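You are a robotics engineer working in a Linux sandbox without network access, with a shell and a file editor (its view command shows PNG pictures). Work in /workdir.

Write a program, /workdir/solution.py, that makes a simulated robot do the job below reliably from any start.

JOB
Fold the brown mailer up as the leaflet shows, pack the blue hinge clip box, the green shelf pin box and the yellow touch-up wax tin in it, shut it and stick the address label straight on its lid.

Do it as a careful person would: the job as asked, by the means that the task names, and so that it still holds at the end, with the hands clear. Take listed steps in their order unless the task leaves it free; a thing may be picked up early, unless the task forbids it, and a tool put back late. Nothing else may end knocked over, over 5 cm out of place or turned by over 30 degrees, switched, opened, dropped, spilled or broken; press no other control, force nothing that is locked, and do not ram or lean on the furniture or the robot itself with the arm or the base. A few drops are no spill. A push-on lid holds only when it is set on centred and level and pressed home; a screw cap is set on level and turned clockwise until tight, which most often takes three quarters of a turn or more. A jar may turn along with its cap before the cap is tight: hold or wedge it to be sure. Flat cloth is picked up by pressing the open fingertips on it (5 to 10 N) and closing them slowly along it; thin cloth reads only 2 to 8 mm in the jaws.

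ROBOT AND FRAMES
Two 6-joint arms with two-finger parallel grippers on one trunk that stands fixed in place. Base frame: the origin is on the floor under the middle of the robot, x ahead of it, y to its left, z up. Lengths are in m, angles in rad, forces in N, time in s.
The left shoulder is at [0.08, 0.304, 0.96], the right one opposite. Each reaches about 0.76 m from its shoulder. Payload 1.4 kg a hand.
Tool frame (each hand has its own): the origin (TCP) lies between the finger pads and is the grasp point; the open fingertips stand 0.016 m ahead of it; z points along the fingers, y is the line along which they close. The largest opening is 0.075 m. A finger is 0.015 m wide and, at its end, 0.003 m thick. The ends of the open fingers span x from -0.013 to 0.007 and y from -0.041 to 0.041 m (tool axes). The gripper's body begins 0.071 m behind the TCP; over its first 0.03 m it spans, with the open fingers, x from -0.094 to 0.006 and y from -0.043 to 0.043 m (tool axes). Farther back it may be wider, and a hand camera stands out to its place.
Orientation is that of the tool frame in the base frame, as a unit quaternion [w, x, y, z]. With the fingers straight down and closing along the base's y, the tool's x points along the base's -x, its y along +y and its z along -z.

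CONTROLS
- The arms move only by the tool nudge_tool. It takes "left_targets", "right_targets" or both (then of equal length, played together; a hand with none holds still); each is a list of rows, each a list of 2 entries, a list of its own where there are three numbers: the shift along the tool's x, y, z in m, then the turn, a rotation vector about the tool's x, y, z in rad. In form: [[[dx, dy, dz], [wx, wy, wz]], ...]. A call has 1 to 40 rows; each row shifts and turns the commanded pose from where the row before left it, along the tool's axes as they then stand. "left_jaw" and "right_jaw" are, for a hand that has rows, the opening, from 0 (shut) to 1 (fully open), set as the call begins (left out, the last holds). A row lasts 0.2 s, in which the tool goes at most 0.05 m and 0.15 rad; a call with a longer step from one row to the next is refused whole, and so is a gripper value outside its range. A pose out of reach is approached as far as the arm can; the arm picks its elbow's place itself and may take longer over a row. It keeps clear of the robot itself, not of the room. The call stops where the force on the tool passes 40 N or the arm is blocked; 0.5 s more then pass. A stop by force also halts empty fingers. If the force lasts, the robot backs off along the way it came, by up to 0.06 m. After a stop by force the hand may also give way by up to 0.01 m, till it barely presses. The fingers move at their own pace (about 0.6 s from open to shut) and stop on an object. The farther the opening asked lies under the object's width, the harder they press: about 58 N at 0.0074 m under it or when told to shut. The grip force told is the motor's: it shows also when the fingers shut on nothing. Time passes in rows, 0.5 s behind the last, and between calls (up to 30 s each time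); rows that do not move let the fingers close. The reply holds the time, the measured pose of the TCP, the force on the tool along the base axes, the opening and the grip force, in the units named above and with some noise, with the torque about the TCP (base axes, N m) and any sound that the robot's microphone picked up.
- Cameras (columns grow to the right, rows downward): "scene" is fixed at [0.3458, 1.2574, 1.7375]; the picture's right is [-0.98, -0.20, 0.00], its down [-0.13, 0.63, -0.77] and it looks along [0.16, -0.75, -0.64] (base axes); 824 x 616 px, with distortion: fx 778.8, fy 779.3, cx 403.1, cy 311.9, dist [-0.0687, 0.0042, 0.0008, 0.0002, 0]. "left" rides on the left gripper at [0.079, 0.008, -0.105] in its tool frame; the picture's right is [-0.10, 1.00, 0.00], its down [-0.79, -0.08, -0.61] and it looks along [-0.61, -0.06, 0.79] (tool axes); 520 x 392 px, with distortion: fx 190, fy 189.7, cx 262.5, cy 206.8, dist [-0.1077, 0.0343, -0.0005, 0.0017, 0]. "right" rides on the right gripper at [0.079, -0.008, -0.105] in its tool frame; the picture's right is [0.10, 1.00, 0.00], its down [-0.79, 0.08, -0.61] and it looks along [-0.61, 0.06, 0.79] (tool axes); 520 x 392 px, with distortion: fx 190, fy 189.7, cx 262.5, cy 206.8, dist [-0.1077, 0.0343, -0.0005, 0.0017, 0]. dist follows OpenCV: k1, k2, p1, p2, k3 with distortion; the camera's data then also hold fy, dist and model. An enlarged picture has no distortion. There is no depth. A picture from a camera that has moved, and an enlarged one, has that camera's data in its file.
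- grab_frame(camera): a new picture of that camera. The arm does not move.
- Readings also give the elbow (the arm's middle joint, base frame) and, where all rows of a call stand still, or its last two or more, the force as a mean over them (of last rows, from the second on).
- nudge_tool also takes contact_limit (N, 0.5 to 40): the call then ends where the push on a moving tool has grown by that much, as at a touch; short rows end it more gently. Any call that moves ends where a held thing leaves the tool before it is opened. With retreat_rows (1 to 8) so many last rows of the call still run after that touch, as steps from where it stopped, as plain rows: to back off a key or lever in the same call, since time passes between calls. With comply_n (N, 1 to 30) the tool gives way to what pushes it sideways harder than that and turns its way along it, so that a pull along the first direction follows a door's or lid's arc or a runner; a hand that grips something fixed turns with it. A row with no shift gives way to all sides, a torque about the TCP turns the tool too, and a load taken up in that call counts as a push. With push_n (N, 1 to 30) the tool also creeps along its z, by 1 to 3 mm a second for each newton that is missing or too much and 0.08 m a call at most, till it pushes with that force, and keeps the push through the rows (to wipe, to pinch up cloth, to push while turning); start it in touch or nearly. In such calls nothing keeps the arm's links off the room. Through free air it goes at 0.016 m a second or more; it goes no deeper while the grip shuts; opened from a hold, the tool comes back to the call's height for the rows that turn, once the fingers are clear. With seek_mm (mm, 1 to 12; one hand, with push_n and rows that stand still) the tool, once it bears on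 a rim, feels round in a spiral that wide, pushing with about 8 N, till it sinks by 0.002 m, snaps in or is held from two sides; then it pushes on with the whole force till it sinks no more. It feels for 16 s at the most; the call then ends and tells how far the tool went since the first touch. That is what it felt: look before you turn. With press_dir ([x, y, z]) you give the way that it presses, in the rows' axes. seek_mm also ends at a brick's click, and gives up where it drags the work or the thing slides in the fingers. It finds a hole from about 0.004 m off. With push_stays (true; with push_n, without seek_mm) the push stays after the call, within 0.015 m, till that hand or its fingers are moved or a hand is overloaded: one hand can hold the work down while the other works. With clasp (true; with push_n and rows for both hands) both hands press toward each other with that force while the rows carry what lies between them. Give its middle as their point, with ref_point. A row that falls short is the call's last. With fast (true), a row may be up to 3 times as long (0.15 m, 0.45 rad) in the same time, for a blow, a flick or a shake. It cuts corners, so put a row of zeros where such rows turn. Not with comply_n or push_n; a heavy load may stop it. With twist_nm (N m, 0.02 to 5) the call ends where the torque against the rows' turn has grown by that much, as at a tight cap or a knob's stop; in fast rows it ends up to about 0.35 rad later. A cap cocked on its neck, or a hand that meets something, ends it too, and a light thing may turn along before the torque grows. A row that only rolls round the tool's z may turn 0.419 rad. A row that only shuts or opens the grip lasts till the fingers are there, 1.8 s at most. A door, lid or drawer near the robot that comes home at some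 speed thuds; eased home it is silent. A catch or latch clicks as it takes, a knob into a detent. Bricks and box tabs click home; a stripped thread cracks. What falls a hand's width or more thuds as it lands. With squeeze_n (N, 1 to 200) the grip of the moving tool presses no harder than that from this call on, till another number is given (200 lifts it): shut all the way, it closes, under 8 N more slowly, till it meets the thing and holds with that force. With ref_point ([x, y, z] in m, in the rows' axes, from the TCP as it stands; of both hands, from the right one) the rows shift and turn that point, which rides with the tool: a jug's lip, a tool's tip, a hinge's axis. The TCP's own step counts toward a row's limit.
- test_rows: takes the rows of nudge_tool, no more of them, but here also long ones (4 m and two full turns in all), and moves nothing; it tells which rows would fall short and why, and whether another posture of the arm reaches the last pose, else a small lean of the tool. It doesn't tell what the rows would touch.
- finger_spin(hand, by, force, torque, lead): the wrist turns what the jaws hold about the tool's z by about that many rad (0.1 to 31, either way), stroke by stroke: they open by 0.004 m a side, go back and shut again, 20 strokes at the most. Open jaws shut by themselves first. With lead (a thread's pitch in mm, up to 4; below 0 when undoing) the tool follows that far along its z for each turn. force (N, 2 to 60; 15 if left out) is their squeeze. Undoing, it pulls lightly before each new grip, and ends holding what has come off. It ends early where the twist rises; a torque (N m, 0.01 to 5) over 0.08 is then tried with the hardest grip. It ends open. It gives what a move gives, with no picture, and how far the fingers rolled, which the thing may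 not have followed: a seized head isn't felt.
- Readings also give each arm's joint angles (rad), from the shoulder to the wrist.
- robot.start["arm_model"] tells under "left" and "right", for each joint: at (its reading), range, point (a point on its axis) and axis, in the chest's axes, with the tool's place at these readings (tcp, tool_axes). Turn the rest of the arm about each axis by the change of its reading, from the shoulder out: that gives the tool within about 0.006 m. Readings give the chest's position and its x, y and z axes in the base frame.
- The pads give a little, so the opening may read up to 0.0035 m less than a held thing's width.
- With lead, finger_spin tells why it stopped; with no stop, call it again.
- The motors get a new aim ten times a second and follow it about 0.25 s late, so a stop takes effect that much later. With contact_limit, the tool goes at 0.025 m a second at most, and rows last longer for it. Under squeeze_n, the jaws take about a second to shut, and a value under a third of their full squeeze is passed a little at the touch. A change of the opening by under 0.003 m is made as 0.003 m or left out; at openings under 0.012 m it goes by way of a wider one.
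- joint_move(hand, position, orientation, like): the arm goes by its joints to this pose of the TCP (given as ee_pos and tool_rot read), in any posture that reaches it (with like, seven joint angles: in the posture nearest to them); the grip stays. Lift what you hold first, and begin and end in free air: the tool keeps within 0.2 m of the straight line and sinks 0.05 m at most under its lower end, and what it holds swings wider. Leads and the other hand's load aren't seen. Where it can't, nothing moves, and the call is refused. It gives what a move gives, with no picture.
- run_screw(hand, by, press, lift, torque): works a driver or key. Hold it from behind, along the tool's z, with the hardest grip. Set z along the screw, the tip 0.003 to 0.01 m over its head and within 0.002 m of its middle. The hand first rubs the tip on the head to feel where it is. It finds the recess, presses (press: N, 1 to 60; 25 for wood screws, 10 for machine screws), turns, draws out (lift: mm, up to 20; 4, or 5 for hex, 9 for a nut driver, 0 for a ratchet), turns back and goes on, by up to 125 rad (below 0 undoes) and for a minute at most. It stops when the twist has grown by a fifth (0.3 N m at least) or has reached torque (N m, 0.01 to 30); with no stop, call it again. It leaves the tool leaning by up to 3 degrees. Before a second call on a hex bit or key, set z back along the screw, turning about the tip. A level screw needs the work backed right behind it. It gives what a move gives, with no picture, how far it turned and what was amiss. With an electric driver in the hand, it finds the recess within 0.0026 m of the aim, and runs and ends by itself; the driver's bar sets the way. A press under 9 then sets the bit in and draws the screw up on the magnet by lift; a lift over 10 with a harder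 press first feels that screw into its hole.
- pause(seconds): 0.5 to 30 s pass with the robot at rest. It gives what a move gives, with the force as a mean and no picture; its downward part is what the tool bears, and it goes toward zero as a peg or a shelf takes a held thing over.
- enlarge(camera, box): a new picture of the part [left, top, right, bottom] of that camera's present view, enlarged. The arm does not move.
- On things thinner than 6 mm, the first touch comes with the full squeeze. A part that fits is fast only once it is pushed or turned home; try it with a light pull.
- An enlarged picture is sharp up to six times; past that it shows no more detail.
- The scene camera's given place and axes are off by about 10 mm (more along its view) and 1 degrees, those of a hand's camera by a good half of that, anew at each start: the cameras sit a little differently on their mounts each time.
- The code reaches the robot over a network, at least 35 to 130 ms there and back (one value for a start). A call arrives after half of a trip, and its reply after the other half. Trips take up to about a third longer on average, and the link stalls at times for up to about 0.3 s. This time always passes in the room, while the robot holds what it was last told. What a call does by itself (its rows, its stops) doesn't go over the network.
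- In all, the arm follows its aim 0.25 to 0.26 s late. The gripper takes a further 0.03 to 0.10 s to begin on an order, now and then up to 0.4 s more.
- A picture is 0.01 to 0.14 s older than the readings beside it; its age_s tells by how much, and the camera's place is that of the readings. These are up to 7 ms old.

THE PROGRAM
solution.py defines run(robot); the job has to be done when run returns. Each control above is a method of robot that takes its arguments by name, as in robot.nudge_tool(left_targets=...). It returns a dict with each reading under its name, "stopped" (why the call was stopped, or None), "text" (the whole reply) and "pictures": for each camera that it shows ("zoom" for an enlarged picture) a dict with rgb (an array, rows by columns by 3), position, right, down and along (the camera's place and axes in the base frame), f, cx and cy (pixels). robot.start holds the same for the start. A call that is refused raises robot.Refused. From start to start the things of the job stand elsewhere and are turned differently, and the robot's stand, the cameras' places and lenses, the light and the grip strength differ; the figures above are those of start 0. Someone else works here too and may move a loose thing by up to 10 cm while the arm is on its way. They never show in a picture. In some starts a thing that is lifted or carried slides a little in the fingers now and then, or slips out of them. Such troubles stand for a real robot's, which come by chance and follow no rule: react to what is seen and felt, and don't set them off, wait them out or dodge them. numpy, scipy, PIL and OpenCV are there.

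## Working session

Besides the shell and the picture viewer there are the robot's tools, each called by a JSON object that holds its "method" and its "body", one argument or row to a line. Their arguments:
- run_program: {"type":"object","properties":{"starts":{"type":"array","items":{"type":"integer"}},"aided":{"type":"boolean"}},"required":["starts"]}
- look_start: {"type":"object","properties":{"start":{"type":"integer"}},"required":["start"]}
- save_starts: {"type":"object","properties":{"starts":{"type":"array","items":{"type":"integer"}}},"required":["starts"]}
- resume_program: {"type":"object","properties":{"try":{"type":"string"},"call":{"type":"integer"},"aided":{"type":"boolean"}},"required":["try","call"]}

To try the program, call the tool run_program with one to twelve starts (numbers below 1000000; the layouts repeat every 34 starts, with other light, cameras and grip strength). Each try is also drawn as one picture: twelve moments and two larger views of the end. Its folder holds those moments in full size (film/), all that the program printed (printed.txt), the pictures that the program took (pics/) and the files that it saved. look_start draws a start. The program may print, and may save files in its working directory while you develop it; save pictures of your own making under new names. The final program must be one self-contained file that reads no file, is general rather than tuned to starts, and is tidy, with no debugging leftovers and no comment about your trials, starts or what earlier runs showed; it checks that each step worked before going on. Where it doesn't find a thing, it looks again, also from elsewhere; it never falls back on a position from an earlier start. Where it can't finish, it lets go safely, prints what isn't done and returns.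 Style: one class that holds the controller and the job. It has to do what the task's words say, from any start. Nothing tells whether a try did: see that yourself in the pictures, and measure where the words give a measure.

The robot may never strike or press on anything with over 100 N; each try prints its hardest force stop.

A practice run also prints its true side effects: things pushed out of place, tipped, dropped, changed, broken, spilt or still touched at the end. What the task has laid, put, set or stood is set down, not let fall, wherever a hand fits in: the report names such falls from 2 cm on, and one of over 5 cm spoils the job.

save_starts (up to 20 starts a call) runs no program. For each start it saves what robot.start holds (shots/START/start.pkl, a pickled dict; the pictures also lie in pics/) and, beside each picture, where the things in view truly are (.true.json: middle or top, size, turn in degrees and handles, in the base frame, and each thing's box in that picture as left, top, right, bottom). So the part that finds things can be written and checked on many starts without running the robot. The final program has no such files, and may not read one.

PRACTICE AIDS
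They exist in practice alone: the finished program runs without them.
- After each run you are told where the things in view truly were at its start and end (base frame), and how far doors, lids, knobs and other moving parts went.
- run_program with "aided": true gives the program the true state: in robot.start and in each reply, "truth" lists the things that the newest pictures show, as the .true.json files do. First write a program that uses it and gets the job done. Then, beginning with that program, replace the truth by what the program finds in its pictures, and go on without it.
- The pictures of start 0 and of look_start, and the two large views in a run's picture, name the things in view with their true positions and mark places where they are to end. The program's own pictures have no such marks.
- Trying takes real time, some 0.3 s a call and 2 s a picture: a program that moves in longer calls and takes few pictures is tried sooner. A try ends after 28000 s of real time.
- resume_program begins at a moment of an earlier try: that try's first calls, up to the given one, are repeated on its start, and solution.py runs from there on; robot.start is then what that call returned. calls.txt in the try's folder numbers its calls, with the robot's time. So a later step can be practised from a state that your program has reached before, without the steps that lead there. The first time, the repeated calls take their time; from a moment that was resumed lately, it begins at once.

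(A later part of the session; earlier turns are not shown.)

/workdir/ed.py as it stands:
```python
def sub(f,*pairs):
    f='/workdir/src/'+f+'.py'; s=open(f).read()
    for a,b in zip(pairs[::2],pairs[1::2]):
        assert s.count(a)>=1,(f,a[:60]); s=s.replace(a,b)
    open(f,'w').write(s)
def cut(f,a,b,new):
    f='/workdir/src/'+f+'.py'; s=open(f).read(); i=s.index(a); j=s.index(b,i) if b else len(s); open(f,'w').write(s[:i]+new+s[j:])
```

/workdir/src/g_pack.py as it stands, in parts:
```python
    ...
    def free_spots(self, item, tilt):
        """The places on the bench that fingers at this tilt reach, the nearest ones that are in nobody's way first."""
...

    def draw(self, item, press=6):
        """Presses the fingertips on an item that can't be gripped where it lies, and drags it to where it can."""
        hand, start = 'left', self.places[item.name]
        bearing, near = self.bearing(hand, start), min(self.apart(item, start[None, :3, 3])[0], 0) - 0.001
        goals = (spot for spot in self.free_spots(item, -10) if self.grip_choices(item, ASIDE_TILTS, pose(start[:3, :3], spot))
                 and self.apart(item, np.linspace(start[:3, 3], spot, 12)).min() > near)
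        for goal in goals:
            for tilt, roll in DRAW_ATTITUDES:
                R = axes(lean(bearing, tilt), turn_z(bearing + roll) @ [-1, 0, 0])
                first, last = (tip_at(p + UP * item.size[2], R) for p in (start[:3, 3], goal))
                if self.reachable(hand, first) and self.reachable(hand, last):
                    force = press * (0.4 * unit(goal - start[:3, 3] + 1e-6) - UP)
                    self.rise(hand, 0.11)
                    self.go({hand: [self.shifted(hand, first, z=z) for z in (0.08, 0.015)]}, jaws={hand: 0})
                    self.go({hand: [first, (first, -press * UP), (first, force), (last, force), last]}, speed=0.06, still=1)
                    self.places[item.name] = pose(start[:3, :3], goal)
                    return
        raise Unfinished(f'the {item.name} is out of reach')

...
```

{"method": "run_program", "body": {
  "starts": [18,14],
  "aided": true
}}

```text
start 18: the program ran to its end; ended at 72 s after 45 calls; force stops 0; side effects: none; picture: runs/092_start18/film.png
truly, at the start (base frame, m): brown mailer middle [0.453, 0.106, 0.741], turned -80.0 degrees; blue hinge clip box middle [0.531, 0.438, 0.749], turned 72.0 degrees; brown mailer inside top [0.457, 0.107, 0.743], turned -80.0 degrees; green shelf pin box middle [0.641, 0.383, 0.748], turned 76.0 degrees; yellow touch-up wax tin middle [0.679, 0.478, 0.748], turned -63.0 degrees; address label middle [0.511, -0.23, 0.815], turned -55.0 degrees; brown mailer right front ear middle [0.392, -0.026, 0.741], turned to -0.0 degrees (shut 90.0, open 0.0); brown mailer left front ear middle [0.349, 0.208, 0.741], turned to -0.0 degrees (shut 90.0, open 0.0); brown mailer front wall middle [0.369, 0.091, 0.741], turned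 to 0.0 degrees (shut 90.0, open 0.0); brown mailer left wall top middle [0.424, 0.264, 0.741], turned to 0.0 degrees (shut 90.0, open 0.0); brown mailer left inner wall middle [0.418, 0.296, 0.741], turned to 0.0 degrees (shut 90.0, open 0.0); brown mailer left outer wall middle [0.43, 0.232, 0.741], turned to -0.0 degrees (shut 90.0, open 0.0); brown mailer right outer wall middle [0.475, -0.02, 0.741], turned to -0.0 degrees (shut 90.0, open 0.0); brown mailer right wall top middle [0.481, -0.052, 0.741], turned to 0.0 degrees (shut 90.0, open 0.0); brown mailer right inner wall middle [0.487, -0.084, 0.741], turned to 0.0 degrees (shut 90.0, open 0.0); brown mailer left back ear middle [0.514, 0.238, 0.741], turned to 0.0 degrees (shut 90.0, open 0.0)
truly, at the end (base frame, m): brown mailer middle [0.453, 0.106, 0.741], turned -80.0 degrees; blue hinge clip box middle [0.363, 0.484, 0.749], turned 91.0 degrees; brown mailer inside top [0.457, 0.107, 0.743], turned -80.0 degrees; green shelf pin box middle [0.636, 0.382, 0.748], turned 76.0 degrees; yellow touch-up wax tin middle [0.528, 0.522, 0.748], turned -81.0 degrees; address label middle [0.511, -0.23, 0.815], turned -55.0 degrees; brown mailer left inner wall middle [0.418, 0.296, 0.741], turned to 0.0 degrees (shut 90.0, open 0.0); brown mailer left wall top middle [0.424, 0.264, 0.741], turned to 0.0 degrees (shut 90.0, open 0.0); brown mailer left back ear middle [0.514, 0.238, 0.741], turned to 0.0 degrees (shut 90.0, open 0.0); brown mailer left outer wall middle [0.43, 0.232, 0.741], turned to -0.0 degrees (shut 90.0, open 0.0); brown mailer left lid wing middle [0.6, 0.243, 0.741], turned to 0.0 degrees (shut 90.0, open 0.0); brown mailer left front ear middle [0.349, 0.208, 0.741], turned to -0.0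 degrees (shut 90.0, open 0.0); brown mailer back wall middle [0.536, 0.121, 0.741], turned to -0.0 degrees (shut 90.0, open 0.0); brown mailer lid middle [0.618, 0.136, 0.741], turned to -0.0 degrees (shut 90.0, open 0.0); brown mailer front wall middle [0.369, 0.091, 0.741], turned to 0.0 degrees (shut 90.0, open 0.0); brown mailer tuck flap middle [0.697, 0.15, 0.741], turned to -0.0 degrees (shut 90.0, open 0.0)
truly, parts that move: brown mailer right front ear turns from 90 (shut) to 0 (open) degrees: -0 at the start, -0 to -0 on the way, -0 at the end; brown mailer left front ear turns from 90 (shut) to 0 (open) degrees: -0 at the start, -0 to -0 on the way, -0 at the end; brown mailer front wall turns from 90 (shut) to 0 (open) degrees: 0 at the start, 0 to 0 on the way, 0 at the end; brown mailer left wall top turns from 90 (shut) to 0 (open) degrees: 0 at the start, 0 to 0 on the way, 0 at the end; brown mailer left inner wall turns from 90 (shut) to 0 (open) degrees: 0 at the start, 0 to 0 on the way, 0 at the end; brown mailer left outer wall turns from 90 (shut) to 0 (open) degrees: -0 at the start, -0 to -0 on the way, -0 at the end; brown mailer right outer wall turns from 90 (shut) to 0 (open) degrees: -0 at the start, -0 to -0 on the way, -0 at the end; brown mailer right wall top turns from 90 (shut) to 0 (open) degrees: 0 at the start, 0 to 0 on the way, 0 at the end
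ok 45

start 14: the program ran to its end; ended at 88 s after 58 calls; force stops 0; side effects: none; picture: runs/092_start14/film.png
truly, at the start (base frame, m): brown mailer middle [0.446, 0.123, 0.741], turned -95.0 degrees; blue hinge clip box middle [0.427, 0.548, 0.749], turned 131.0 degrees; brown mailer inside top [0.45, 0.123, 0.743], turned -95.0 degrees; green shelf pin box middle [0.539, 0.379, 0.748], turned -59.0 degrees; yellow touch-up wax tin middle [0.693, 0.381, 0.748], turned 156.0 degrees; address label middle [0.41, -0.239, 0.815], turned -106.0 degrees; brown mailer left front ear middle [0.373, 0.249, 0.741], turned to -0.0 degrees (shut 90.0, open 0.0); brown mailer right front ear middle [0.352, 0.012, 0.741], turned to -0.0 degrees (shut 90.0, open 0.0); brown mailer left wall top middle [0.46, 0.283, 0.741], turned to 0.0 degrees (shut 90.0, open 0.0); brown mailer left inner wall middle [0.462, 0.316, 0.741], turned to 0.0 degrees (shut 90.0, open 0.0); brown mailer left outer wall middle [0.457, 0.251, 0.741], turned to -0.0 degrees (shut 90.0, open 0.0); brown mailer front wall middle [0.361, 0.131, 0.741], turned to 0.0 degrees (shut 90.0, open 0.0); brown mailer right outer wall middle [0.434, -0.004, 0.741], turned to -0.0 degrees (shut 90.0, open 0.0); brown mailer right wall top middle [0.431, -0.037, 0.741], turned to 0.0 degrees (shut 90.0, open 0.0); brown mailer right inner wall middle [0.429, -0.069, 0.741], turned to 0.0 degrees (shut 90.0, open 0.0); brown mailer left back ear middle [0.539, 0.235, 0.741], turned to 0.0 degrees (shut 90.0, open 0.0)
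truly, at the end (base frame, m): brown mailer middle [0.435, 0.116, 0.742], turned -89.0 degrees; blue hinge clip box middle [0.427, 0.548, 0.749], turned 131.0 degrees; brown mailer inside top [0.439, 0.116, 0.743], turned -89.0 degrees; green shelf pin box middle [0.395, 0.454, 0.748], turned -72.0 degrees; yellow touch-up wax tin middle [0.504, 0.334, 0.748], turned 159.0 degrees; address label middle [0.41, -0.239, 0.815], turned -106.0 degrees; brown mailer left inner wall middle [0.431, 0.309, 0.742], turned to -0.0 degrees (shut 90.0, open 0.0); brown mailer left wall top middle [0.432, 0.276, 0.742], turned to -0.0 degrees (shut 90.0, open 0.0); brown mailer left outer wall middle [0.432, 0.244, 0.742], turned to 0.0 degrees (shut 90.0, open 0.0); brown mailer left front ear middle [0.349, 0.233, 0.742], turned to 0.0 degrees (shut 90.0, open 0.0); label feeder middle [0.451, -0.251, 0.777], turned -106.0 degrees; brown mailer left back ear middle [0.516, 0.236, 0.742], turned to 0.0 degrees (shut 90.0, open 0.0); brown mailer left lid wing middle [0.602, 0.227, 0.742], turned to 0.0 degrees (shut 90.0, open 0.0); brown mailer right inner wall middle [0.438, -0.078, 0.742], turned to -0.0 degrees (shut 90.0, open 0.0); brown mailer front wall middle [0.35, 0.114, 0.741], turned to -0.0 degrees (shut 90.0, open 0.0); brown mailer right wall top middle [0.437, -0.045, 0.742], turned to -0.0 degrees (shut 90.0, open 0.0)
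truly, parts that move: brown mailer left front ear turns from 90 (shut) to 0 (open) degrees: -0 at the start, -0 to -0 on the way, 0 at the end; brown mailer right front ear turns from 90 (shut) to 0 (open) degrees: -0 at the start, -0 to -0 on the way, -0 at the end; brown mailer left wall top turns from 90 (shut) to 0 (open) degrees: 0 at the start, 0 to 0 on the way, -0 at the end; brown mailer left inner wall turns from 90 (shut) to 0 (open) degrees: 0 at the start, 0 to 0 on the way, -0 at the end; brown mailer left outer wall turns from 90 (shut) to 0 (open) degrees: -0 at the start, -0 to -0 on the way, 0 at the end; brown mailer front wall turns from 90 (shut) to 0 (open) degrees: 0 at the start, 0 to 0 on the way, -0 at the end; brown mailer right outer wall turns from 90 (shut) to 0 (open) degrees: -0 at the start, -0 to -0 on the way, 0 at the end; brown mailer right wall top turns from 90 (shut) to 0 (open) degrees: 0 at the start, 0 to 0 on the way, -0 at the end
ok 58
```

```bash
cd /workdir; for s in 18 14; do sed -n '/plan/,$p' runs/092_start$s/log.txt | cut -c1-170; done
```

```text
 29 plan [453 116 -78] [415 70 -82] [415 70 -82] [420 250 -82] [440 50 -88]   dbox[10 -2 -2]
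34 yellow true [679 478 748] -63 tilt0 err [-12 16] 50 inbox [-327 287 8] 17 
goal [470 550]
 36 drawn l tip[-419 109 20] err[2 1 4] F[-0 -1 1] f2  dbox[10 -2 -2]
38 yellow true [528 522 748] -81 tilt0 err [-16 15] 82 inbox [-397 146 8] -1 
41 green true [641 383 748] 76 tilt0 err [-6 17] -88 inbox [-240 233 8] -24 
goal [500 350]
 43 drawn l tip[-220 89 11] err[-2 -5 -5] F[1 1 -1] f3  dbox[10 -2 -2]
45 green true [636 382 748] 76 tilt0 err [-10 16] 89 inbox [-240 228 8] -24 
 29 plan [437 122 -95] [415 60 -83] [415 60 -83] [420 210 -84] [440 0 -88]   dbox[-1 9 -0]
31 green true [539 379 748] -59 tilt0 err [-7 0] -90 inbox [-263 70 8] 36 
33 green true [539 379 748] -59 tilt0 err [-6 2] -90 inbox [-263 70 8] 36 
     off [-1 0 -1] trim [0 0 0]
     off [-1 -1 -1] trim [0 0 0]
 35 around l tip[-267 77 8] err[1 1 1] F[-0 1 -2] f2  dbox[-1 9 -0]
 36 width 0.0629 l tip[-268 75 6] err[0 -1 -2] F[0 -0 1] f3  dbox[-1 9 -0]
42 green true [529 457 748] -72 tilt0 err [-8 3] 89 inbox [-340 54 8] 23 
47 yellow true [693 381 748] 156 tilt0 err [-7 3] 45 inbox [-279 224 8] 71 
goal [490 330]
 49 drawn l tip[-213 34 19] err[-2 -1 3] F[-0 0 -1] f1  dbox[7 -1 6]
51 yellow true [504 334 748] 159 tilt0 err [-9 -4] 6 inbox [-217 73 8] 68 
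54 green true [529 457 748] -72 tilt0 err [-6 3] -90 inbox [-339 100 8] 17 
goal [380 460]
 56 drawn l tip[-331 -84 19] err[1 1 3] F[-1 1 -1] f2  dbox[7 -1 6]
58 green true [395 454 748] -72 tilt0 err [-13 1] 89 inbox [-339 -34 8] 17 
```

```bash
cd /workdir && python3 - <<'EOF'
from ed import *
sub('g_pack','self.free_spots(item, -10)','self.free_spots(item, 12)','def draw(self, item, press=6)','def draw(self, item, press=8)')
EOF
cat e1.py; ./mk e1.py; cat summ.py; cp -r src src_bak_1720
```

```text
def run(robot):
    d=make(robot); attempt(d,d.work)
import sys,glob,re
for d in sorted(glob.glob(f'/workdir/runs/{int(sys.argv[1]):03d}_*'),key=lambda d:int(d.split('start')[-1])):
    L=open(d+'/log.txt').read().split('\n'); ck=[(l.split()[1],int(l.split()[3])) for l in L if l.startswith('== ')]
    last=0; o=[]
    for n,c in ck: o.append(f'{n}:{c-last}'); last=c
    stops=[re.search(r'(\d+ N|blocked|out of reach)',l) for l in L if '!!' in l and 'left the tool' not in l and 'heard' not in l]
    err=[l for l in L if 'Unfinished:' in l or 'Error' in l or 'Refused' in l]
    end=[re.sub(r' l\[.*','',l) for l in L if ' end ' in l]
    print(d.split('start')[-1],' '.join(o),'|',','.join(m[1] if m else '?' for m in stops),'|',(err or end or [''])[-1][-75:])
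```

{"method": "run_program", "body": {
  "starts": [2,5,7,9,10,12,14,17,18,19,20,21],
  "aided": true
}}

```text
start 2: the program ran to its end; ended at 1211 s after 710 calls; force stops 0; side effects: none; picture: runs/093_start2/film.png
truly, at the start (base frame, m): brown mailer middle [0.44, 0.025, 0.741], turned -105.0 degrees; blue hinge clip box middle [0.376, 0.5, 0.749], turned -57.0 degrees; brown mailer inside top [0.444, 0.024, 0.743], turned -105.0 degrees; green shelf pin box middle [0.312, 0.257, 0.748], turned 71.0 degrees; yellow touch-up wax tin middle [0.381, 0.376, 0.748], turned -171.0 degrees; address label middle [0.475, -0.23, 0.815], turned -59.0 degrees; brown mailer left front ear middle [0.391, 0.162, 0.741], turned to -0.0 degrees (shut 90.0, open 0.0); brown mailer left wall top middle [0.482, 0.18, 0.741], turned to 0.0 degrees (shut 90.0, open 0.0); brown mailer left inner wall middle [0.491, 0.211, 0.741], turned to 0.0 degrees (shut 90.0, open 0.0); brown mailer left outer wall middle [0.474, 0.148, 0.741], turned to -0.0 degrees (shut 90.0, open 0.0); brown mailer front wall middle [0.358, 0.047, 0.741], turned to 0.0 degrees (shut 90.0, open 0.0); brown mailer right inner wall middle [0.39, -0.162, 0.741], turned to 0.0 degrees (shut 90.0, open 0.0); label feeder middle [0.512, -0.208, 0.777], turned -59.0 degrees; brown mailer left back ear middle [0.552, 0.118, 0.741], turned to 0.0 degrees (shut 90.0, open 0.0); brown mailer right wall top middle [0.398, -0.131, 0.741], turned to 0.0 degrees (shut 90.0, open 0.0); brown mailer right front ear middle [0.328, -0.069, 0.741], turned to -0.0 degrees (shut 90.0, open 0.0)
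truly, at the end (base frame, m): address label middle [0.452, 0.03, 0.8], turned -64.0 degrees; label feeder middle [0.512, -0.208, 0.777], turned -59.0 degrees; brown mailer right wall top middle [0.483, -0.036, 0.801], turned to 78.9 degrees (shut 90.0, open 0.0); brown mailer left wall top middle [0.396, 0.133, 0.801], turned to 80.8 degrees (shut 90.0, open 0.0); brown mailer right outer wall middle [0.484, -0.039, 0.771], turned to 89.6 degrees (shut 90.0, open 0.0); brown mailer left outer wall middle [0.394, 0.136, 0.771], turned to 89.6 degrees (shut 90.0, open 0.0); brown mailer right inner wall middle [0.481, -0.033, 0.773], turned to 100.2 degrees (shut 90.0, open 0.0); brown mailer left inner wall middle [0.398, 0.13, 0.773], turned to 98.4 degrees (shut 90.0, open 0.0); brown mailer left lid wing middle [0.401, 0.124, 0.777], turned to 96.2 degrees (shut 90.0, open 0.0); brown mailer lid middle [0.439, 0.049, 0.798], turned to 91.2 degrees (shut 90.0, open 0.0); brown mailer front wall middle [0.389, 0.023, 0.771], turned to 89.1 degrees (shut 90.0, open 0.0); brown mailer tuck flap middle [0.392, 0.024, 0.77], turned to 88.4 degrees (shut 90.0, open 0.0); leaflet middle [0.693, 0.418, 0.873], turned -83.0 degrees
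truly, parts that move: brown mailer left front ear turns from 90 (shut) to 0 (open) degrees: -0 at the start, -40 to 160.1 on the way, 89.5 at the end; brown mailer left wall top turns from 90 (shut) to 0 (open) degrees: 0 at the start, -1.3 to 90.3 on the way, 80.8 at the end; brown mailer left inner wall turns from 90 (shut) to 0 (open) degrees: 0 at the start, -0.1 to 110.5 on the way, 98.4 at the end; brown mailer left outer wall turns from 90 (shut) to 0 (open) degrees: -0 at the start, -0 to 90.4 on the way, 89.6 at the end; brown mailer front wall turns from 90 (shut) to 0 (open) degrees: 0 at the start, 0 to 149.6 on the way, 89.1 at the end; brown mailer right inner wall turns from 90 (shut) to 0 (open) degrees: 0 at the start, -5 to 123.5 on the way, 100.2 at the end; brown mailer left back ear turns from 90 (shut) to 0 (open) degrees: 0 at the start, -30.6 to 155.5 on the way, 89.5 at the end; brown mailer right wall top turns from 90 (shut) to 0 (open) degrees: 0 at the start, -1.4 to 81.6 on the way, 78.9 at the end
ok 710

start 5: the program ran to its end; ended at 1130 s after 629 calls; force stops 0; side effects: none; picture: runs/093_start5/film.png
truly, at the start (base frame, m): brown mailer middle [0.487, -0.029, 0.741], turned -89.0 degrees; blue hinge clip box middle [0.533, 0.279, 0.749], turned 75.0 degrees; brown mailer inside top [0.491, -0.029, 0.743], turned -89.0 degrees; green shelf pin box middle [0.56, 0.418, 0.748], turned 2.0 degrees; yellow touch-up wax tin middle [0.678, 0.25, 0.748], turned -14.0 degrees; address label middle [0.65, -0.299, 0.815], turned -87.0 degrees; brown mailer right inner wall middle [0.49, -0.222, 0.741], turned to 0.0 degrees (shut 90.0, open 0.0); brown mailer right front ear middle [0.405, -0.15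, 0.741], turned to -0.0 degrees (shut 90.0, open 0.0); brown mailer right wall top middle [0.49, -0.19, 0.741], turned to 0.0 degrees (shut 90.0, open 0.0); brown mailer right outer wall middle [0.489, -0.157, 0.741], turned to -0.0 degrees (shut 90.0, open 0.0)
truly, at the end (base frame, m): address label middle [0.452, -0.027, 0.8], turned -91.0 degrees; brown mailer right wall top middle [0.454, -0.102, 0.801], turned to 78.3 degrees (shut 90.0, open 0.0); brown mailer left wall top middle [0.454, 0.088, 0.801], turned to 81.4 degrees (shut 90.0, open 0.0); brown mailer right outer wall middle [0.454, -0.105, 0.771], turned to 89.6 degrees (shut 90.0, open 0.0); brown mailer right inner wall middle [0.454, -0.098, 0.773], turned to 100.9 degrees (shut 90.0, open 0.0); brown mailer left outer wall middle [0.454, 0.092, 0.771], turned to 89.6 degrees (shut 90.0, open 0.0); brown mailer left inner wall middle [0.454, 0.085, 0.773], turned to 97.8 degrees (shut 90.0, open 0.0); brown mailer lid middle [0.455, -0.007, 0.798], turned to 91.3 degrees (shut 90.0, open 0.0); brown mailer front wall middle [0.398, -0.007, 0.771], turned to 89.2 degrees (shut 90.0, open 0.0); label feeder middle [0.693, -0.297, 0.777], turned -87.0 degrees
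truly, parts that move: brown mailer right inner wall turns from 90 (shut) to 0 (open) degrees: 0 at the start, -0.1 to 109.7 on the way, 100.9 at the end; brown mailer right front ear turns from 90 (shut) to 0 (open) degrees: -0 at the start, -30.4 to 161.2 on the way, 89.5 at the end; brown mailer right wall top turns from 90 (shut) to 0 (open) degrees: 0 at the start, 0 to 80.3 on the way, 78.3 at the end; brown mailer right outer wall turns from 90 (shut) to 0 (open) degrees: -0 at the start, -0 to 91 on the way, 89.6 at the end; brown mailer left inner wall turns from 90 (shut) to 0 (open) degrees: 0 at the start, -0.1 to 110.3 on the way, 97.8 at the end; brown mailer left wall top turns from 90 (shut) to 0 (open) degrees: 0 at the start, -1.5 to 91.1 on the way, 81.4 at the end; brown mailer left outer wall turns from 90 (shut) to 0 (open) degrees: -0 at the start, -0 to 90.4 on the way, 89.6 at the end; brown mailer left front ear turns from 90 (shut) to 0 (open) degrees: -0 at the start, -30.8 to 157.3 on the way, 89.5 at the end
ok 629

start 7: the program ran to its end; ended at 1272 s after 724 calls; force stops 0; side effects: none; picture: runs/093_start7/film.png
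truly, at the start (base frame, m): brown mailer middle [0.38, 0.152, 0.741], turned -106.0 degrees; blue hinge clip box middle [0.466, 0.436, 0.749], turned 83.0 degrees; brown mailer inside top [0.384, 0.151, 0.743], turned -106.0 degrees; green shelf pin box middle [0.556, 0.32, 0.748], turned -125.0 degrees; yellow touch-up wax tin middle [0.434, 0.551, 0.748], turned 126.0 degrees; address label middle [0.401, -0.24, 0.815], turned -56.0 degrees; brown mailer right inner wall middle [0.325, -0.033, 0.741], turned to 0.0 degrees (shut 90.0, open 0.0); brown mailer right wall top middle [0.335, -0.002, 0.741], turned to 0.0 degrees (shut 90.0, open 0.0); brown mailer right front ear middle [0.266, 0.061, 0.741], turned to -0.0 degrees (shut 90.0, open 0.0); brown mailer right outer wall middle [0.344, 0.029, 0.741], turned to -0.0 degrees (shut 90.0, open 0.0); brown mailer right back ear middle [0.427, 0.014, 0.741], turned to 0.0 degrees (shut 90.0, open 0.0); brown mailer front wall middle [0.299, 0.176, 0.741], turned to 0.0 degrees (shut 90.0, open 0.0); label feeder middle [0.437, -0.216, 0.777], turned -56.0 degrees; brown mailer back wall middle [0.462, 0.128, 0.741], turned to -0.0 degrees (shut 90.0, open 0.0); brown mailer right lid wing middle [0.511, 0.0, 0.741], turned to 0.0 degrees (shut 90.0, open 0.0); brown mailer lid middle [0.542, 0.104, 0.741], turned to -0.0 degrees (shut 90.0, open 0.0)
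truly, at the end (base frame, m): address label middle [0.472, 0.038, 0.8], turned -67.0 degrees; brown mailer right wall top middle [0.492, -0.037, 0.801], turned to 77.5 degrees (shut 90.0, open 0.0); label feeder middle [0.437, -0.216, 0.777], turned -56.0 degrees; brown mailer left wall top middle [0.42, 0.139, 0.801], turned to 82.7 degrees (shut 90.0, open 0.0); brown mailer right outer wall middle [0.494, -0.04, 0.771], turned to 89.7 degrees (shut 90.0, open 0.0); brown mailer right inner wall middle [0.491, -0.033, 0.773], turned to 101.7 degrees (shut 90.0, open 0.0); brown mailer left outer wall middle [0.418, 0.142, 0.771], turned to 89.6 degrees (shut 90.0, open 0.0); brown mailer left inner wall middle [0.421, 0.136, 0.772], turned to 96.6 degrees (shut 90.0, open 0.0); brown mailer lid middle [0.456, 0.051, 0.798], turned to 91.2 degrees (shut 90.0, open 0.0); brown mailer front wall middle [0.404, 0.03, 0.771], turned to 89.2 degrees (shut 90.0, open 0.0); brown mailer back wall middle [0.507, 0.072, 0.771], turned to 91.2 degrees (shut 90.0, open 0.0); leaflet middle [0.786, 0.381, 0.873], turned -94.0 degrees
truly, parts that move: brown mailer right inner wall turns from 90 (shut) to 0 (open) degrees: 0 at the start, -6.7 to 124.3 on the way, 101.7 at the end; brown mailer right wall top turns from 90 (shut) to 0 (open) degrees: 0 at the start, -0.8 to 80.2 on the way, 77.5 at the end; brown mailer right front ear turns from 90 (shut) to 0 (open) degrees: -0 at the start, -21 to 172 on the way, 89.5 at the end; brown mailer right outer wall turns from 90 (shut) to 0 (open) degrees: -0 at the start, -0 to 91.7 on the way, 89.7 at the end; brown mailer right back ear turns from 90 (shut) to 0 (open) degrees: 0 at the start, -13.6 to 150.1 on the way, 89.5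 at the end; brown mailer front wall turns from 90 (shut) to 0 (open) degrees: 0 at the start, 0 to 143.8 on the way, 89.2 at the end; brown mailer back wall turns from 90 (shut) to 0 (open) degrees: -0 at the start, -0 to 146.8 on the way, 91.2 at the end; brown mailer right lid wing turns from 90 (shut) to 0 (open) degrees: 0 at the start, 0 to 158.7 on the way, 90.8 at the end
ok 724

start 9: the program ran to its end; ended at 1328 s after 724 calls; force stops 0; side effects: none; picture: runs/093_start9/film.png
truly, at the start (base frame, m): brown mailer middle [0.447, 0.055, 0.741], turned 44.0 degrees; blue hinge clip box middle [0.353, 0.416, 0.749], turned -25.0 degrees; brown mailer inside top [0.445, 0.057, 0.743], turned 44.0 degrees; green shelf pin box middle [0.508, 0.307, 0.748], turned -73.0 degrees; yellow touch-up wax tin middle [0.391, 0.588, 0.748], turned -90.0 degrees; address label middle [0.508, -0.137, 0.815], turned -121.0 degrees; brown mailer tuck flap middle [0.274, 0.232, 0.741], turned to -0.0 degrees (shut 90.0, open 0.0); brown mailer lid middle [0.33, 0.175, 0.741], turned to -0.0 degrees (shut 90.0, open 0.0); brown mailer right lid wing middle [0.407, 0.251, 0.741], turned to 0.0 degrees (shut 90.0, open 0.0); brown mailer left lid wing middle [0.252, 0.1, 0.741], turned to 0.0 degrees (shut 90.0, open 0.0); brown mailer back wall middle [0.388, 0.115, 0.741], turned to -0.0 degrees (shut 90.0, open 0.0); brown mailer right back ear middle [0.474, 0.198, 0.741], turned to 0.0 degrees (shut 90.0, open 0.0); brown mailer left back ear middle [0.304, 0.031, 0.741], turned to 0.0 degrees (shut 90.0, open 0.0); brown mailer left inner wall middle [0.309, -0.08, 0.741], turned to 0.0 degrees (shut 90.0, open 0.0); label feeder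 middle [0.545, -0.159, 0.777], turned -121.0 degrees; brown mailer left front ear middle [0.42, -0.089, 0.741], turned to -0.0 degrees (shut 90.0, open 0.0)
truly, at the end (base frame, m): address label middle [0.439, 0.068, 0.8], turned -83.0 degrees; brown mailer right wall top middle [0.447, -0.004, 0.801], turned to 88.0 degrees (shut 90.0, open 0.0); brown mailer left wall top middle [0.427, 0.185, 0.801], turned to 79.2 degrees (shut 90.0, open 0.0); label feeder middle [0.545, -0.159, 0.777], turned -121.0 degrees; brown mailer right outer wall middle [0.447, -0.007, 0.771], turned to 89.5 degrees (shut 90.0, open 0.0); brown mailer left outer wall middle [0.427, 0.188, 0.771], turned to 89.6 degrees (shut 90.0, open 0.0); brown mailer right lid wing middle [0.446, 0.005, 0.777], turned to 93.2 degrees (shut 90.0, open 0.0); brown mailer right inner wall middle [0.446, 0.0, 0.772], turned to 91.3 degrees (shut 90.0, open 0.0); brown mailer left inner wall middle [0.427, 0.181, 0.773], turned to 100.0 degrees (shut 90.0, open 0.0); brown mailer left lid wing middle [0.428, 0.177, 0.777], turned to 91.4 degrees (shut 90.0, open 0.0); brown mailer lid middle [0.437, 0.091, 0.798], turned to 91.2 degrees (shut 90.0, open 0.0); brown mailer front wall middle [0.381, 0.085, 0.771], turned to 89.2 degrees (shut 90.0, open 0.0)
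truly, parts that move: brown mailer tuck flap turns from 90 (shut) to 0 (open) degrees: -0 at the start, -0.4 to 128.9 on the way, 88.3 at the end; brown mailer lid turns from 90 (shut) to 0 (open) degrees: -0 at the start, -10.6 to 91.5 on the way, 91.2 at the end; brown mailer right lid wing turns from 90 (shut) to 0 (open) degrees: 0 at the start, -0.5 to 167.1 on the way, 93.2 at the end; brown mailer left lid wing turns from 90 (shut) to 0 (open) degrees: 0 at the start, -67.1 to 159 on the way, 91.4 at the end; brown mailer back wall turns from 90 (shut) to 0 (open) degrees: -0 at the start, -0 to 146.5 on the way, 91.2 at the end; brown mailer right back ear turns from 90 (shut) to 0 (open) degrees: 0 at the start, -13.5 to 172 on the way, 89.5 at the end; brown mailer left back ear turns from 90 (shut) to 0 (open) degrees: 0 at the start, -27.9 to 172 on the way, 89.5 at the end; brown mailer left inner wall turns from 90 (shut) to 0 (open) degrees: 0 at the start, -0.1 to 108.3 on the way, 100 at the end
ok 724

start 10: the program ran to its end; ended at 1177 s after 640 calls; force stops 0; side effects: none; picture: runs/093_start10/film.png
truly, at the start (base frame, m): brown mailer middle [0.47, 0.067, 0.741], turned 32.0 degrees; blue hinge clip box middle [0.416, 0.519, 0.749], turned 111.0 degrees; brown mailer inside top [0.468, 0.07, 0.743], turned 32.0 degrees; green shelf pin box middle [0.579, 0.287, 0.748], turned 16.0 degrees; yellow touch-up wax tin middle [0.539, 0.435, 0.748], turned -160.0 degrees; address label middle [0.398, -0.235, 0.815], turned -90.0 degrees; brown mailer left inner wall middle [0.307, -0.036, 0.741], turned to 0.0 degrees (shut 90.0, open 0.0); brown mailer tuck flap middle [0.337, 0.277, 0.741], turned to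 -0.0 degrees (shut 90.0, open 0.0); brown mailer left wall top middle [0.334, -0.019, 0.741], turned to 0.0 degrees (shut 90.0, open 0.0); brown mailer left outer wall middle [0.362, -0.002, 0.741], turned to -0.0 degrees (shut 90.0, open 0.0); brown mailer lid middle [0.38, 0.209, 0.741], turned to -0.0 degrees (shut 90.0, open 0.0); brown mailer left lid wing middle [0.288, 0.152, 0.741], turned to 0.0 degrees (shut 90.0, open 0.0); brown mailer left back ear middle [0.324, 0.074, 0.741], turned to 0.0 degrees (shut 90.0, open 0.0); brown mailer left front ear middle [0.414, -0.068, 0.741], turned to -0.0 degrees (shut 90.0, open 0.0); brown mailer back wall middle [0.424, 0.139, 0.741], turned to -0.0 degrees (shut 90.0, open 0.0); brown mailer right lid wing middle [0.471, 0.268, 0.741], turned to 0.0 degrees (shut 90.0, open 0.0)
truly, at the end (base frame, m): address label middle [0.439, -0.022, 0.8], turned -85.0 degrees; label feeder middle [0.441, -0.235, 0.777], turned -90.0 degrees; brown mailer right wall top middle [0.444, -0.089, 0.801], turned to 79.1 degrees (shut 90.0, open 0.0); brown mailer left wall top middle [0.424, 0.101, 0.801], turned to 79.5 degrees (shut 90.0, open 0.0); brown mailer right outer wall middle [0.444, -0.092, 0.771], turned to 89.6 degrees (shut 90.0, open 0.0); brown mailer left outer wall middle [0.424, 0.104, 0.771], turned to 89.6 degrees (shut 90.0, open 0.0); brown mailer right inner wall middle [0.444, -0.085, 0.773], turned to 100.1 degrees (shut 90.0, open 0.0); brown mailer left lid wing middle [0.426, 0.092, 0.777], turned to 90.7 degrees (shut 90.0, open 0.0); brown mailer left inner wall middle [0.425, 0.097, 0.773], turned to 99.7 degrees (shut 90.0, open 0.0); brown mailer lid middle [0.435, 0.006, 0.798], turned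 to 91.3 degrees (shut 90.0, open 0.0); brown mailer front wall middle [0.379, 0.0, 0.771], turned to 89.3 degrees (shut 90.0, open 0.0); leaflet middle [0.735, 0.46, 0.873], turned -88.0 degrees
truly, parts that move: brown mailer left inner wall turns from 90 (shut) to 0 (open) degrees: 0 at the start, -0.1 to 129 on the way, 99.7 at the end; brown mailer tuck flap turns from 90 (shut) to 0 (open) degrees: -0 at the start, -0 to 122.4 on the way, 88.2 at the end; brown mailer left wall top turns from 90 (shut) to 0 (open) degrees: 0 at the start, -0.1 to 80.9 on the way, 79.5 at the end; brown mailer left outer wall turns from 90 (shut) to 0 (open) degrees: -0 at the start, -0 to 90.6 on the way, 89.6 at the end; brown mailer lid turns from 90 (shut) to 0 (open) degrees: -0 at the start, -8.8 to 91.5 on the way, 91.3 at the end; brown mailer left lid wing turns from 90 (shut) to 0 (open) degrees: 0 at the start, -64.6 to 164.1 on the way, 90.7 at the end; brown mailer left back ear turns from 90 (shut) to 0 (open) degrees: 0 at the start, -29.3 to 172 on the way, 89.5 at the end; brown mailer left front ear turns from 90 (shut) to 0 (open) degrees: -0 at the start, -27.9 to 153.3 on the way, 89.5 at the end
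ok 640

start 12: the program ran to its end; ended at 1102 s after 609 calls; force stops 0; side effects: none; picture: runs/093_start12/film.png
truly, at the start (base frame, m): brown mailer middle [0.423, 0.019, 0.741], turned -101.0 degrees; blue hinge clip box middle [0.485, 0.284, 0.749], turned 0.0 degrees; brown mailer inside top [0.427, 0.019, 0.743], turned -101.0 degrees; green shelf pin box middle [0.593, 0.292, 0.748], turned -86.0 degrees; yellow touch-up wax tin middle [0.307, 0.27, 0.748], turned 59.0 degrees; address label middle [0.356, -0.33, 0.815], turned -72.0 degrees; brown mailer right front ear middle [0.319, -0.083, 0.741], turned to -0.0 degrees (shut 90.0, open 0.0); brown mailer left front ear middle [0.363, 0.152, 0.741], turned to -0.0 degrees (shut 90.0, open 0.0); brown mailer front wall middle [0.34, 0.035, 0.741], turned to 0.0 degrees (shut 90.0, open 0.0); brown mailer right outer wall middle [0.4, -0.106, 0.741], turned to -0.0 degrees (shut 90.0, open 0.0); brown mailer right wall top middle [0.394, -0.139, 0.741], turned to 0.0 degrees (shut 90.0, open 0.0); brown mailer left inner wall middle [0.459, 0.209, 0.741], turned to 0.0 degrees (shut 90.0, open 0.0); brown mailer left wall top middle [0.453, 0.178, 0.741], turned to 0.0 degrees (shut 90.0, open 0.0); brown mailer right inner wall middle [0.388, -0.17, 0.741], turned to 0.0 degrees (shut 90.0, open 0.0); brown mailer left outer wall middle [0.447, 0.145, 0.741], turned to -0.0 degrees (shut 90.0, open 0.0); brown mailer right back ear middle [0.484, -0.113, 0.741], turned to 0.0 degrees (shut 90.0, open 0.0)
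truly, at the end (base frame, m): address label middle [0.465, -0.032, 0.8], turned -69.0 degrees; brown mailer right wall top middle [0.489, -0.111, 0.801], turned to 78.8 degrees (shut 90.0, open 0.0); brown mailer left wall top middle [0.426, 0.069, 0.801], turned to 81.2 degrees (shut 90.0, open 0.0); brown mailer right outer wall middle [0.49, -0.114, 0.771], turned to 89.6 degrees (shut 90.0, open 0.0); brown mailer right inner wall middle [0.488, -0.107, 0.773], turned to 100.4 degrees (shut 90.0, open 0.0); brown mailer left outer wall middle [0.425, 0.072, 0.771], turned to 89.6 degrees (shut 90.0, open 0.0); label feeder middle [0.397, -0.317, 0.777], turned -72.0 degrees; brown mailer left inner wall middle [0.427, 0.065, 0.773], turned to 98.0 degrees (shut 90.0, open 0.0); brown mailer lid middle [0.458, -0.021, 0.798], turned to 91.3 degrees (shut 90.0, open 0.0); brown mailer front wall middle [0.405, -0.04, 0.771], turned to 89.3 degrees (shut 90.0, open 0.0); leaflet middle [0.766, 0.304, 0.873], turned -96.0 degrees
truly, parts that move: brown mailer right front ear turns from 90 (shut) to 0 (open) degrees: -0 at the start, -30.9 to 172 on the way, 89.5 at the end; brown mailer left front ear turns from 90 (shut) to 0 (open) degrees: -0 at the start, -31.3 to 172 on the way, 89.5 at the end; brown mailer front wall turns from 90 (shut) to 0 (open) degrees: 0 at the start, 0 to 147.6 on the way, 89.3 at the end; brown mailer right outer wall turns from 90 (shut) to 0 (open) degrees: -0 at the start, -0 to 92.6 on the way, 89.6 at the end; brown mailer right wall top turns from 90 (shut) to 0 (open) degrees: 0 at the start, 0 to 80.3 on the way, 78.8 at the end; brown mailer left inner wall turns from 90 (shut) to 0 (open) degrees: 0 at the start, 0 to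 108.9 on the way, 98 at the end; brown mailer left wall top turns from 90 (shut) to 0 (open) degrees: 0 at the start, 0 to 92.3 on the way, 81.2 at the end; brown mailer right inner wall turns from 90 (shut) to 0 (open) degrees: 0 at the start, 0 to 117.4 on the way, 100.4 at the end
ok 609

start 14: the program ran to its end; ended at 1117 s after 615 calls; force stops 0; side effects: none; picture: runs/093_start14/film.png
truly, at the start (base frame, m): brown mailer middle [0.446, 0.123, 0.741], turned -95.0 degrees; blue hinge clip box middle [0.427, 0.548, 0.749], turned 131.0 degrees; brown mailer inside top [0.45, 0.123, 0.743], turned -95.0 degrees; green shelf pin box middle [0.539, 0.379, 0.748], turned -59.0 degrees; yellow touch-up wax tin middle [0.693, 0.381, 0.748], turned 156.0 degrees; address label middle [0.41, -0.239, 0.815], turned -106.0 degrees; brown mailer left front ear middle [0.373, 0.249, 0.741], turned to -0.0 degrees (shut 90.0, open 0.0); brown mailer right front ear middle [0.352, 0.012, 0.741], turned to -0.0 degrees (shut 90.0, open 0.0); brown mailer left wall top middle [0.46, 0.283, 0.741], turned to 0.0 degrees (shut 90.0, open 0.0); brown mailer left inner wall middle [0.462, 0.316, 0.741], turned to 0.0 degrees (shut 90.0, open 0.0); brown mailer left outer wall middle [0.457, 0.251, 0.741], turned to -0.0 degrees (shut 90.0, open 0.0); brown mailer front wall middle [0.361, 0.131, 0.741], turned to 0.0 degrees (shut 90.0, open 0.0); brown mailer right outer wall middle [0.434, -0.004, 0.741], turned to -0.0 degrees (shut 90.0, open 0.0); brown mailer right wall top middle [0.431, -0.037, 0.741], turned to 0.0 degrees (shut 90.0, open 0.0); brown mailer right inner wall middle [0.429, -0.069, 0.741], turned to 0.0 degrees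 (shut 90.0, open 0.0); brown mailer left back ear middle [0.539, 0.235, 0.741], turned to 0.0 degrees (shut 90.0, open 0.0)
truly, at the end (base frame, m): address label middle [0.457, -0.012, 0.8], turned -90.0 degrees; label feeder middle [0.451, -0.251, 0.777], turned -106.0 degrees; brown mailer left wall top middle [0.45, 0.107, 0.801], turned to 82.0 degrees (shut 90.0, open 0.0); brown mailer right wall top middle [0.455, -0.084, 0.801], turned to 81.3 degrees (shut 90.0, open 0.0); brown mailer left outer wall middle [0.45, 0.11, 0.771], turned to 89.6 degrees (shut 90.0, open 0.0); brown mailer left inner wall middle [0.45, 0.103, 0.772], turned to 97.3 degrees (shut 90.0, open 0.0); brown mailer left lid wing middle [0.451, 0.097, 0.777], turned to 94.8 degrees (shut 90.0, open 0.0); brown mailer right outer wall middle [0.455, -0.087, 0.771], turned to 89.6 degrees (shut 90.0, open 0.0); brown mailer right inner wall middle [0.455, -0.08, 0.773], turned to 97.9 degrees (shut 90.0, open 0.0); brown mailer lid middle [0.453, 0.012, 0.798], turned to 91.3 degrees (shut 90.0, open 0.0); brown mailer front wall middle [0.396, 0.01, 0.771], turned to 89.3 degrees (shut 90.0, open 0.0)
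truly, parts that move: brown mailer left front ear turns from 90 (shut) to 0 (open) degrees: -0 at the start, -28.3 to 159.2 on the way, 89.5 at the end; brown mailer right front ear turns from 90 (shut) to 0 (open) degrees: -0 at the start, -27.9 to 172 on the way, 89.5 at the end; brown mailer left wall top turns from 90 (shut) to 0 (open) degrees: 0 at the start, 0 to 93.1 on the way, 82 at the end; brown mailer left inner wall turns from 90 (shut) to 0 (open) degrees: 0 at the start, -0.1 to 106.3 on the way, 97.3 at the end; brown mailer left outer wall turns from 90 (shut) to 0 (open) degrees: -0 at the start, -0 to 90.4 on the way, 89.6 at the end; brown mailer front wall turns from 90 (shut) to 0 (open) degrees: 0 at the start, 0 to 146.9 on the way, 89.3 at the end; brown mailer right outer wall turns from 90 (shut) to 0 (open) degrees: -0 at the start, -0 to 90.6 on the way, 89.6 at the end; brown mailer right wall top turns from 90 (shut) to 0 (open) degrees: 0 at the start, 0 to 91.8 on the way, 81.3 at the end
ok 615

start 17: the program ran to its end; ended at 1233 s after 705 calls; force stops 0; side effects: none; picture: runs/093_start17/film.png
truly, at the start (base frame, m): brown mailer middle [0.371, 0.103, 0.741], turned -131.0 degrees; blue hinge clip box middle [0.251, 0.304, 0.749], turned -79.0 degrees; brown mailer inside top [0.374, 0.1, 0.743], turned -131.0 degrees; green shelf pin box middle [0.292, 0.486, 0.748], turned 118.0 degrees; yellow touch-up wax tin middle [0.494, 0.362, 0.748], turned -60.0 degrees; address label middle [0.33, -0.253, 0.815], turned -93.0 degrees; brown mailer right wall top middle [0.266, -0.019, 0.741], turned to 0.0 degrees (shut 90.0, open 0.0); brown mailer right outer wall middle [0.287, 0.006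, 0.741], turned to -0.0 degrees (shut 90.0, open 0.0); brown mailer right inner wall middle [0.245, -0.044, 0.741], turned to 0.0 degrees (shut 90.0, open 0.0); brown mailer right front ear middle [0.23, 0.067, 0.741], turned to -0.0 degrees (shut 90.0, open 0.0); brown mailer right back ear middle [0.356, -0.042, 0.741], turned to 0.0 degrees (shut 90.0, open 0.0); brown mailer left front ear middle [0.385, 0.248, 0.741], turned to -0.0 degrees (shut 90.0, open 0.0); brown mailer front wall middle [0.307, 0.158, 0.741], turned to 0.0 degrees (shut 90.0, open 0.0); brown mailer back wall middle [0.435, 0.047, 0.741], turned to -0.0 degrees (shut 90.0, open 0.0); brown mailer right lid wing middle [0.428, -0.09, 0.741], turned to 0.0 degrees (shut 90.0, open 0.0); brown mailer lid middle [0.499, -0.007, 0.741], turned to -0.0 degrees (shut 90.0, open 0.0)
truly, at the end (base frame, m): address label middle [0.438, -0.028, 0.8], turned -86.0 degrees; label feeder middle [0.373, -0.255, 0.777], turned -93.0 degrees; brown mailer left wall top middle [0.436, 0.088, 0.801], turned to 81.3 degrees (shut 90.0, open 0.0); brown mailer right wall top middle [0.445, -0.102, 0.801], turned to 80.4 degrees (shut 90.0, open 0.0); brown mailer left outer wall middle [0.436, 0.092, 0.771], turned to 89.6 degrees (shut 90.0, open 0.0); brown mailer right outer wall middle [0.445, -0.105, 0.771], turned to 89.6 degrees (shut 90.0, open 0.0); brown mailer left inner wall middle [0.436, 0.085, 0.773], turned to 97.9 degrees (shut 90.0, open 0.0); brown mailer left lid wing middle [0.437, 0.078, 0.777], turned to 95.0 degrees (shut 90.0, open 0.0); brown mailer right inner wall middle [0.445, -0.098, 0.773], turned to 98.8 degrees (shut 90.0, open 0.0); brown mailer right lid wing middle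 [0.445, -0.093, 0.777], turned to 91.9 degrees (shut 90.0, open 0.0); brown mailer lid middle [0.441, -0.007, 0.798], turned to 91.3 degrees (shut 90.0, open 0.0); brown mailer front wall middle [0.385, -0.01, 0.771], turned to 89.3 degrees (shut 90.0, open 0.0); leaflet middle [0.717, 0.383, 0.873], turned -99.0 degrees
truly, parts that move: brown mailer right wall top turns from 90 (shut) to 0 (open) degrees: 0 at the start, 0 to 91.6 on the way, 80.4 at the end; brown mailer right outer wall turns from 90 (shut) to 0 (open) degrees: -0 at the start, -0 to 90.4 on the way, 89.6 at the end; brown mailer right inner wall turns from 90 (shut) to 0 (open) degrees: 0 at the start, 0 to 111.7 on the way, 98.8 at the end; brown mailer right front ear turns from 90 (shut) to 0 (open) degrees: -0 at the start, -27.9 to 168.1 on the way, 89.5 at the end; brown mailer right back ear turns from 90 (shut) to 0 (open) degrees: 0 at the start, -13.6 to 172 on the way, 89.5 at the end; brown mailer left front ear turns from 90 (shut) to 0 (open) degrees: -0 at the start, -28 to 171.9 on the way, 89.5 at the end; brown mailer front wall turns from 90 (shut) to 0 (open) degrees: 0 at the start, 0 to 146.9 on the way, 89.3 at the end; brown mailer back wall turns from 90 (shut) to 0 (open) degrees: -0 at the start, -0 to 146.8 on the way, 91.2 at the end
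ok 705

start 18: the program ran to its end; ended at 1193 s after 659 calls; force stops 1, the hardest at 40 N; side effects: none; picture: runs/093_start18/film.png
truly, at the start (base frame, m): brown mailer middle [0.453, 0.106, 0.741], turned -80.0 degrees; blue hinge clip box middle [0.531, 0.438, 0.749], turned 72.0 degrees; brown mailer inside top [0.457, 0.107, 0.743], turned -80.0 degrees; green shelf pin box middle [0.641, 0.383, 0.748], turned 76.0 degrees; yellow touch-up wax tin middle [0.679, 0.478, 0.748], turned -63.0 degrees; address label middle [0.511, -0.23, 0.815], turned -55.0 degrees; brown mailer right front ear middle [0.392, -0.026, 0.741], turned to -0.0 degrees (shut 90.0, open 0.0); brown mailer left front ear middle [0.349, 0.208, 0.741], turned to -0.0 degrees (shut 90.0, open 0.0); brown mailer front wall middle [0.369, 0.091, 0.741], turned to 0.0 degrees (shut 90.0, open 0.0); brown mailer left wall top middle [0.424, 0.264, 0.741], turned to 0.0 degrees (shut 90.0, open 0.0); brown mailer left inner wall middle [0.418, 0.296, 0.741], turned to 0.0 degrees (shut 90.0, open 0.0); brown mailer left outer wall middle [0.43, 0.232, 0.741], turned to -0.0 degrees (shut 90.0, open 0.0); brown mailer right outer wall middle [0.475, -0.02, 0.741], turned to -0.0 degrees (shut 90.0, open 0.0); brown mailer right wall top middle [0.481, -0.052, 0.741], turned to 0.0 degrees (shut 90.0, open 0.0); brown mailer right inner wall middle [0.487, -0.084, 0.741], turned to 0.0 degrees (shut 90.0, open 0.0); brown mailer left back ear middle [0.514, 0.238, 0.741], turned to 0.0 degrees (shut 90.0, open 0.0)
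truly, at the end (base frame, m): address label middle [0.454, 0.026, 0.8], turned -65.0 degrees; label feeder middle [0.546, -0.205, 0.777], turned -55.0 degrees; brown mailer right wall top middle [0.48, -0.039, 0.801], turned to 78.9 degrees (shut 90.0, open 0.0); brown mailer left wall top middle [0.394, 0.131, 0.801], turned to 82.3 degrees (shut 90.0, open 0.0); brown mailer right outer wall middle [0.481, -0.042, 0.771], turned to 89.6 degrees (shut 90.0, open 0.0); brown mailer left outer wall middle [0.393, 0.134, 0.771], turned to 89.6 degrees (shut 90.0, open 0.0); brown mailer right inner wall middle [0.478, -0.035, 0.773], turned to 100.3 degrees (shut 90.0, open 0.0); brown mailer left inner wall middle [0.396, 0.128, 0.772], turned to 96.9 degrees (shut 90.0, open 0.0); brown mailer lid middle [0.437, 0.046, 0.798], turned to 91.2 degrees (shut 90.0, open 0.0); brown mailer front wall middle [0.387, 0.021, 0.771], turned to 89.2 degrees (shut 90.0, open 0.0); brown mailer back wall middle [0.486, 0.071, 0.771], turned to 91.2 degrees (shut 90.0, open 0.0)
truly, parts that move: brown mailer right front ear turns from 90 (shut) to 0 (open) degrees: -0 at the start, -29.5 to 172 on the way, 89.5 at the end; brown mailer left front ear turns from 90 (shut) to 0 (open) degrees: -0 at the start, -30.1 to 162.9 on the way, 89.5 at the end; brown mailer front wall turns from 90 (shut) to 0 (open) degrees: 0 at the start, 0 to 147.3 on the way, 89.2 at the end; brown mailer left wall top turns from 90 (shut) to 0 (open) degrees: 0 at the start, -0.1 to 92.5 on the way, 82.3 at the end; brown mailer left inner wall turns from 90 (shut) to 0 (open) degrees: 0 at the start, -0.1 to 110.6 on the way, 96.9 at the end; brown mailer left outer wall turns from 90 (shut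) to 0 (open) degrees: -0 at the start, -0 to 90.4 on the way, 89.6 at the end; brown mailer right outer wall turns from 90 (shut) to 0 (open) degrees: -0 at the start, -0 to 90.6 on the way, 89.6 at the end; brown mailer right wall top turns from 90 (shut) to 0 (open) degrees: 0 at the start, 0 to 81.5 on the way, 78.9 at the end
ok 659

start 19: the program ran to its end; ended at 1224 s after 654 calls; force stops 0; side effects: none; picture: runs/093_start19/film.png
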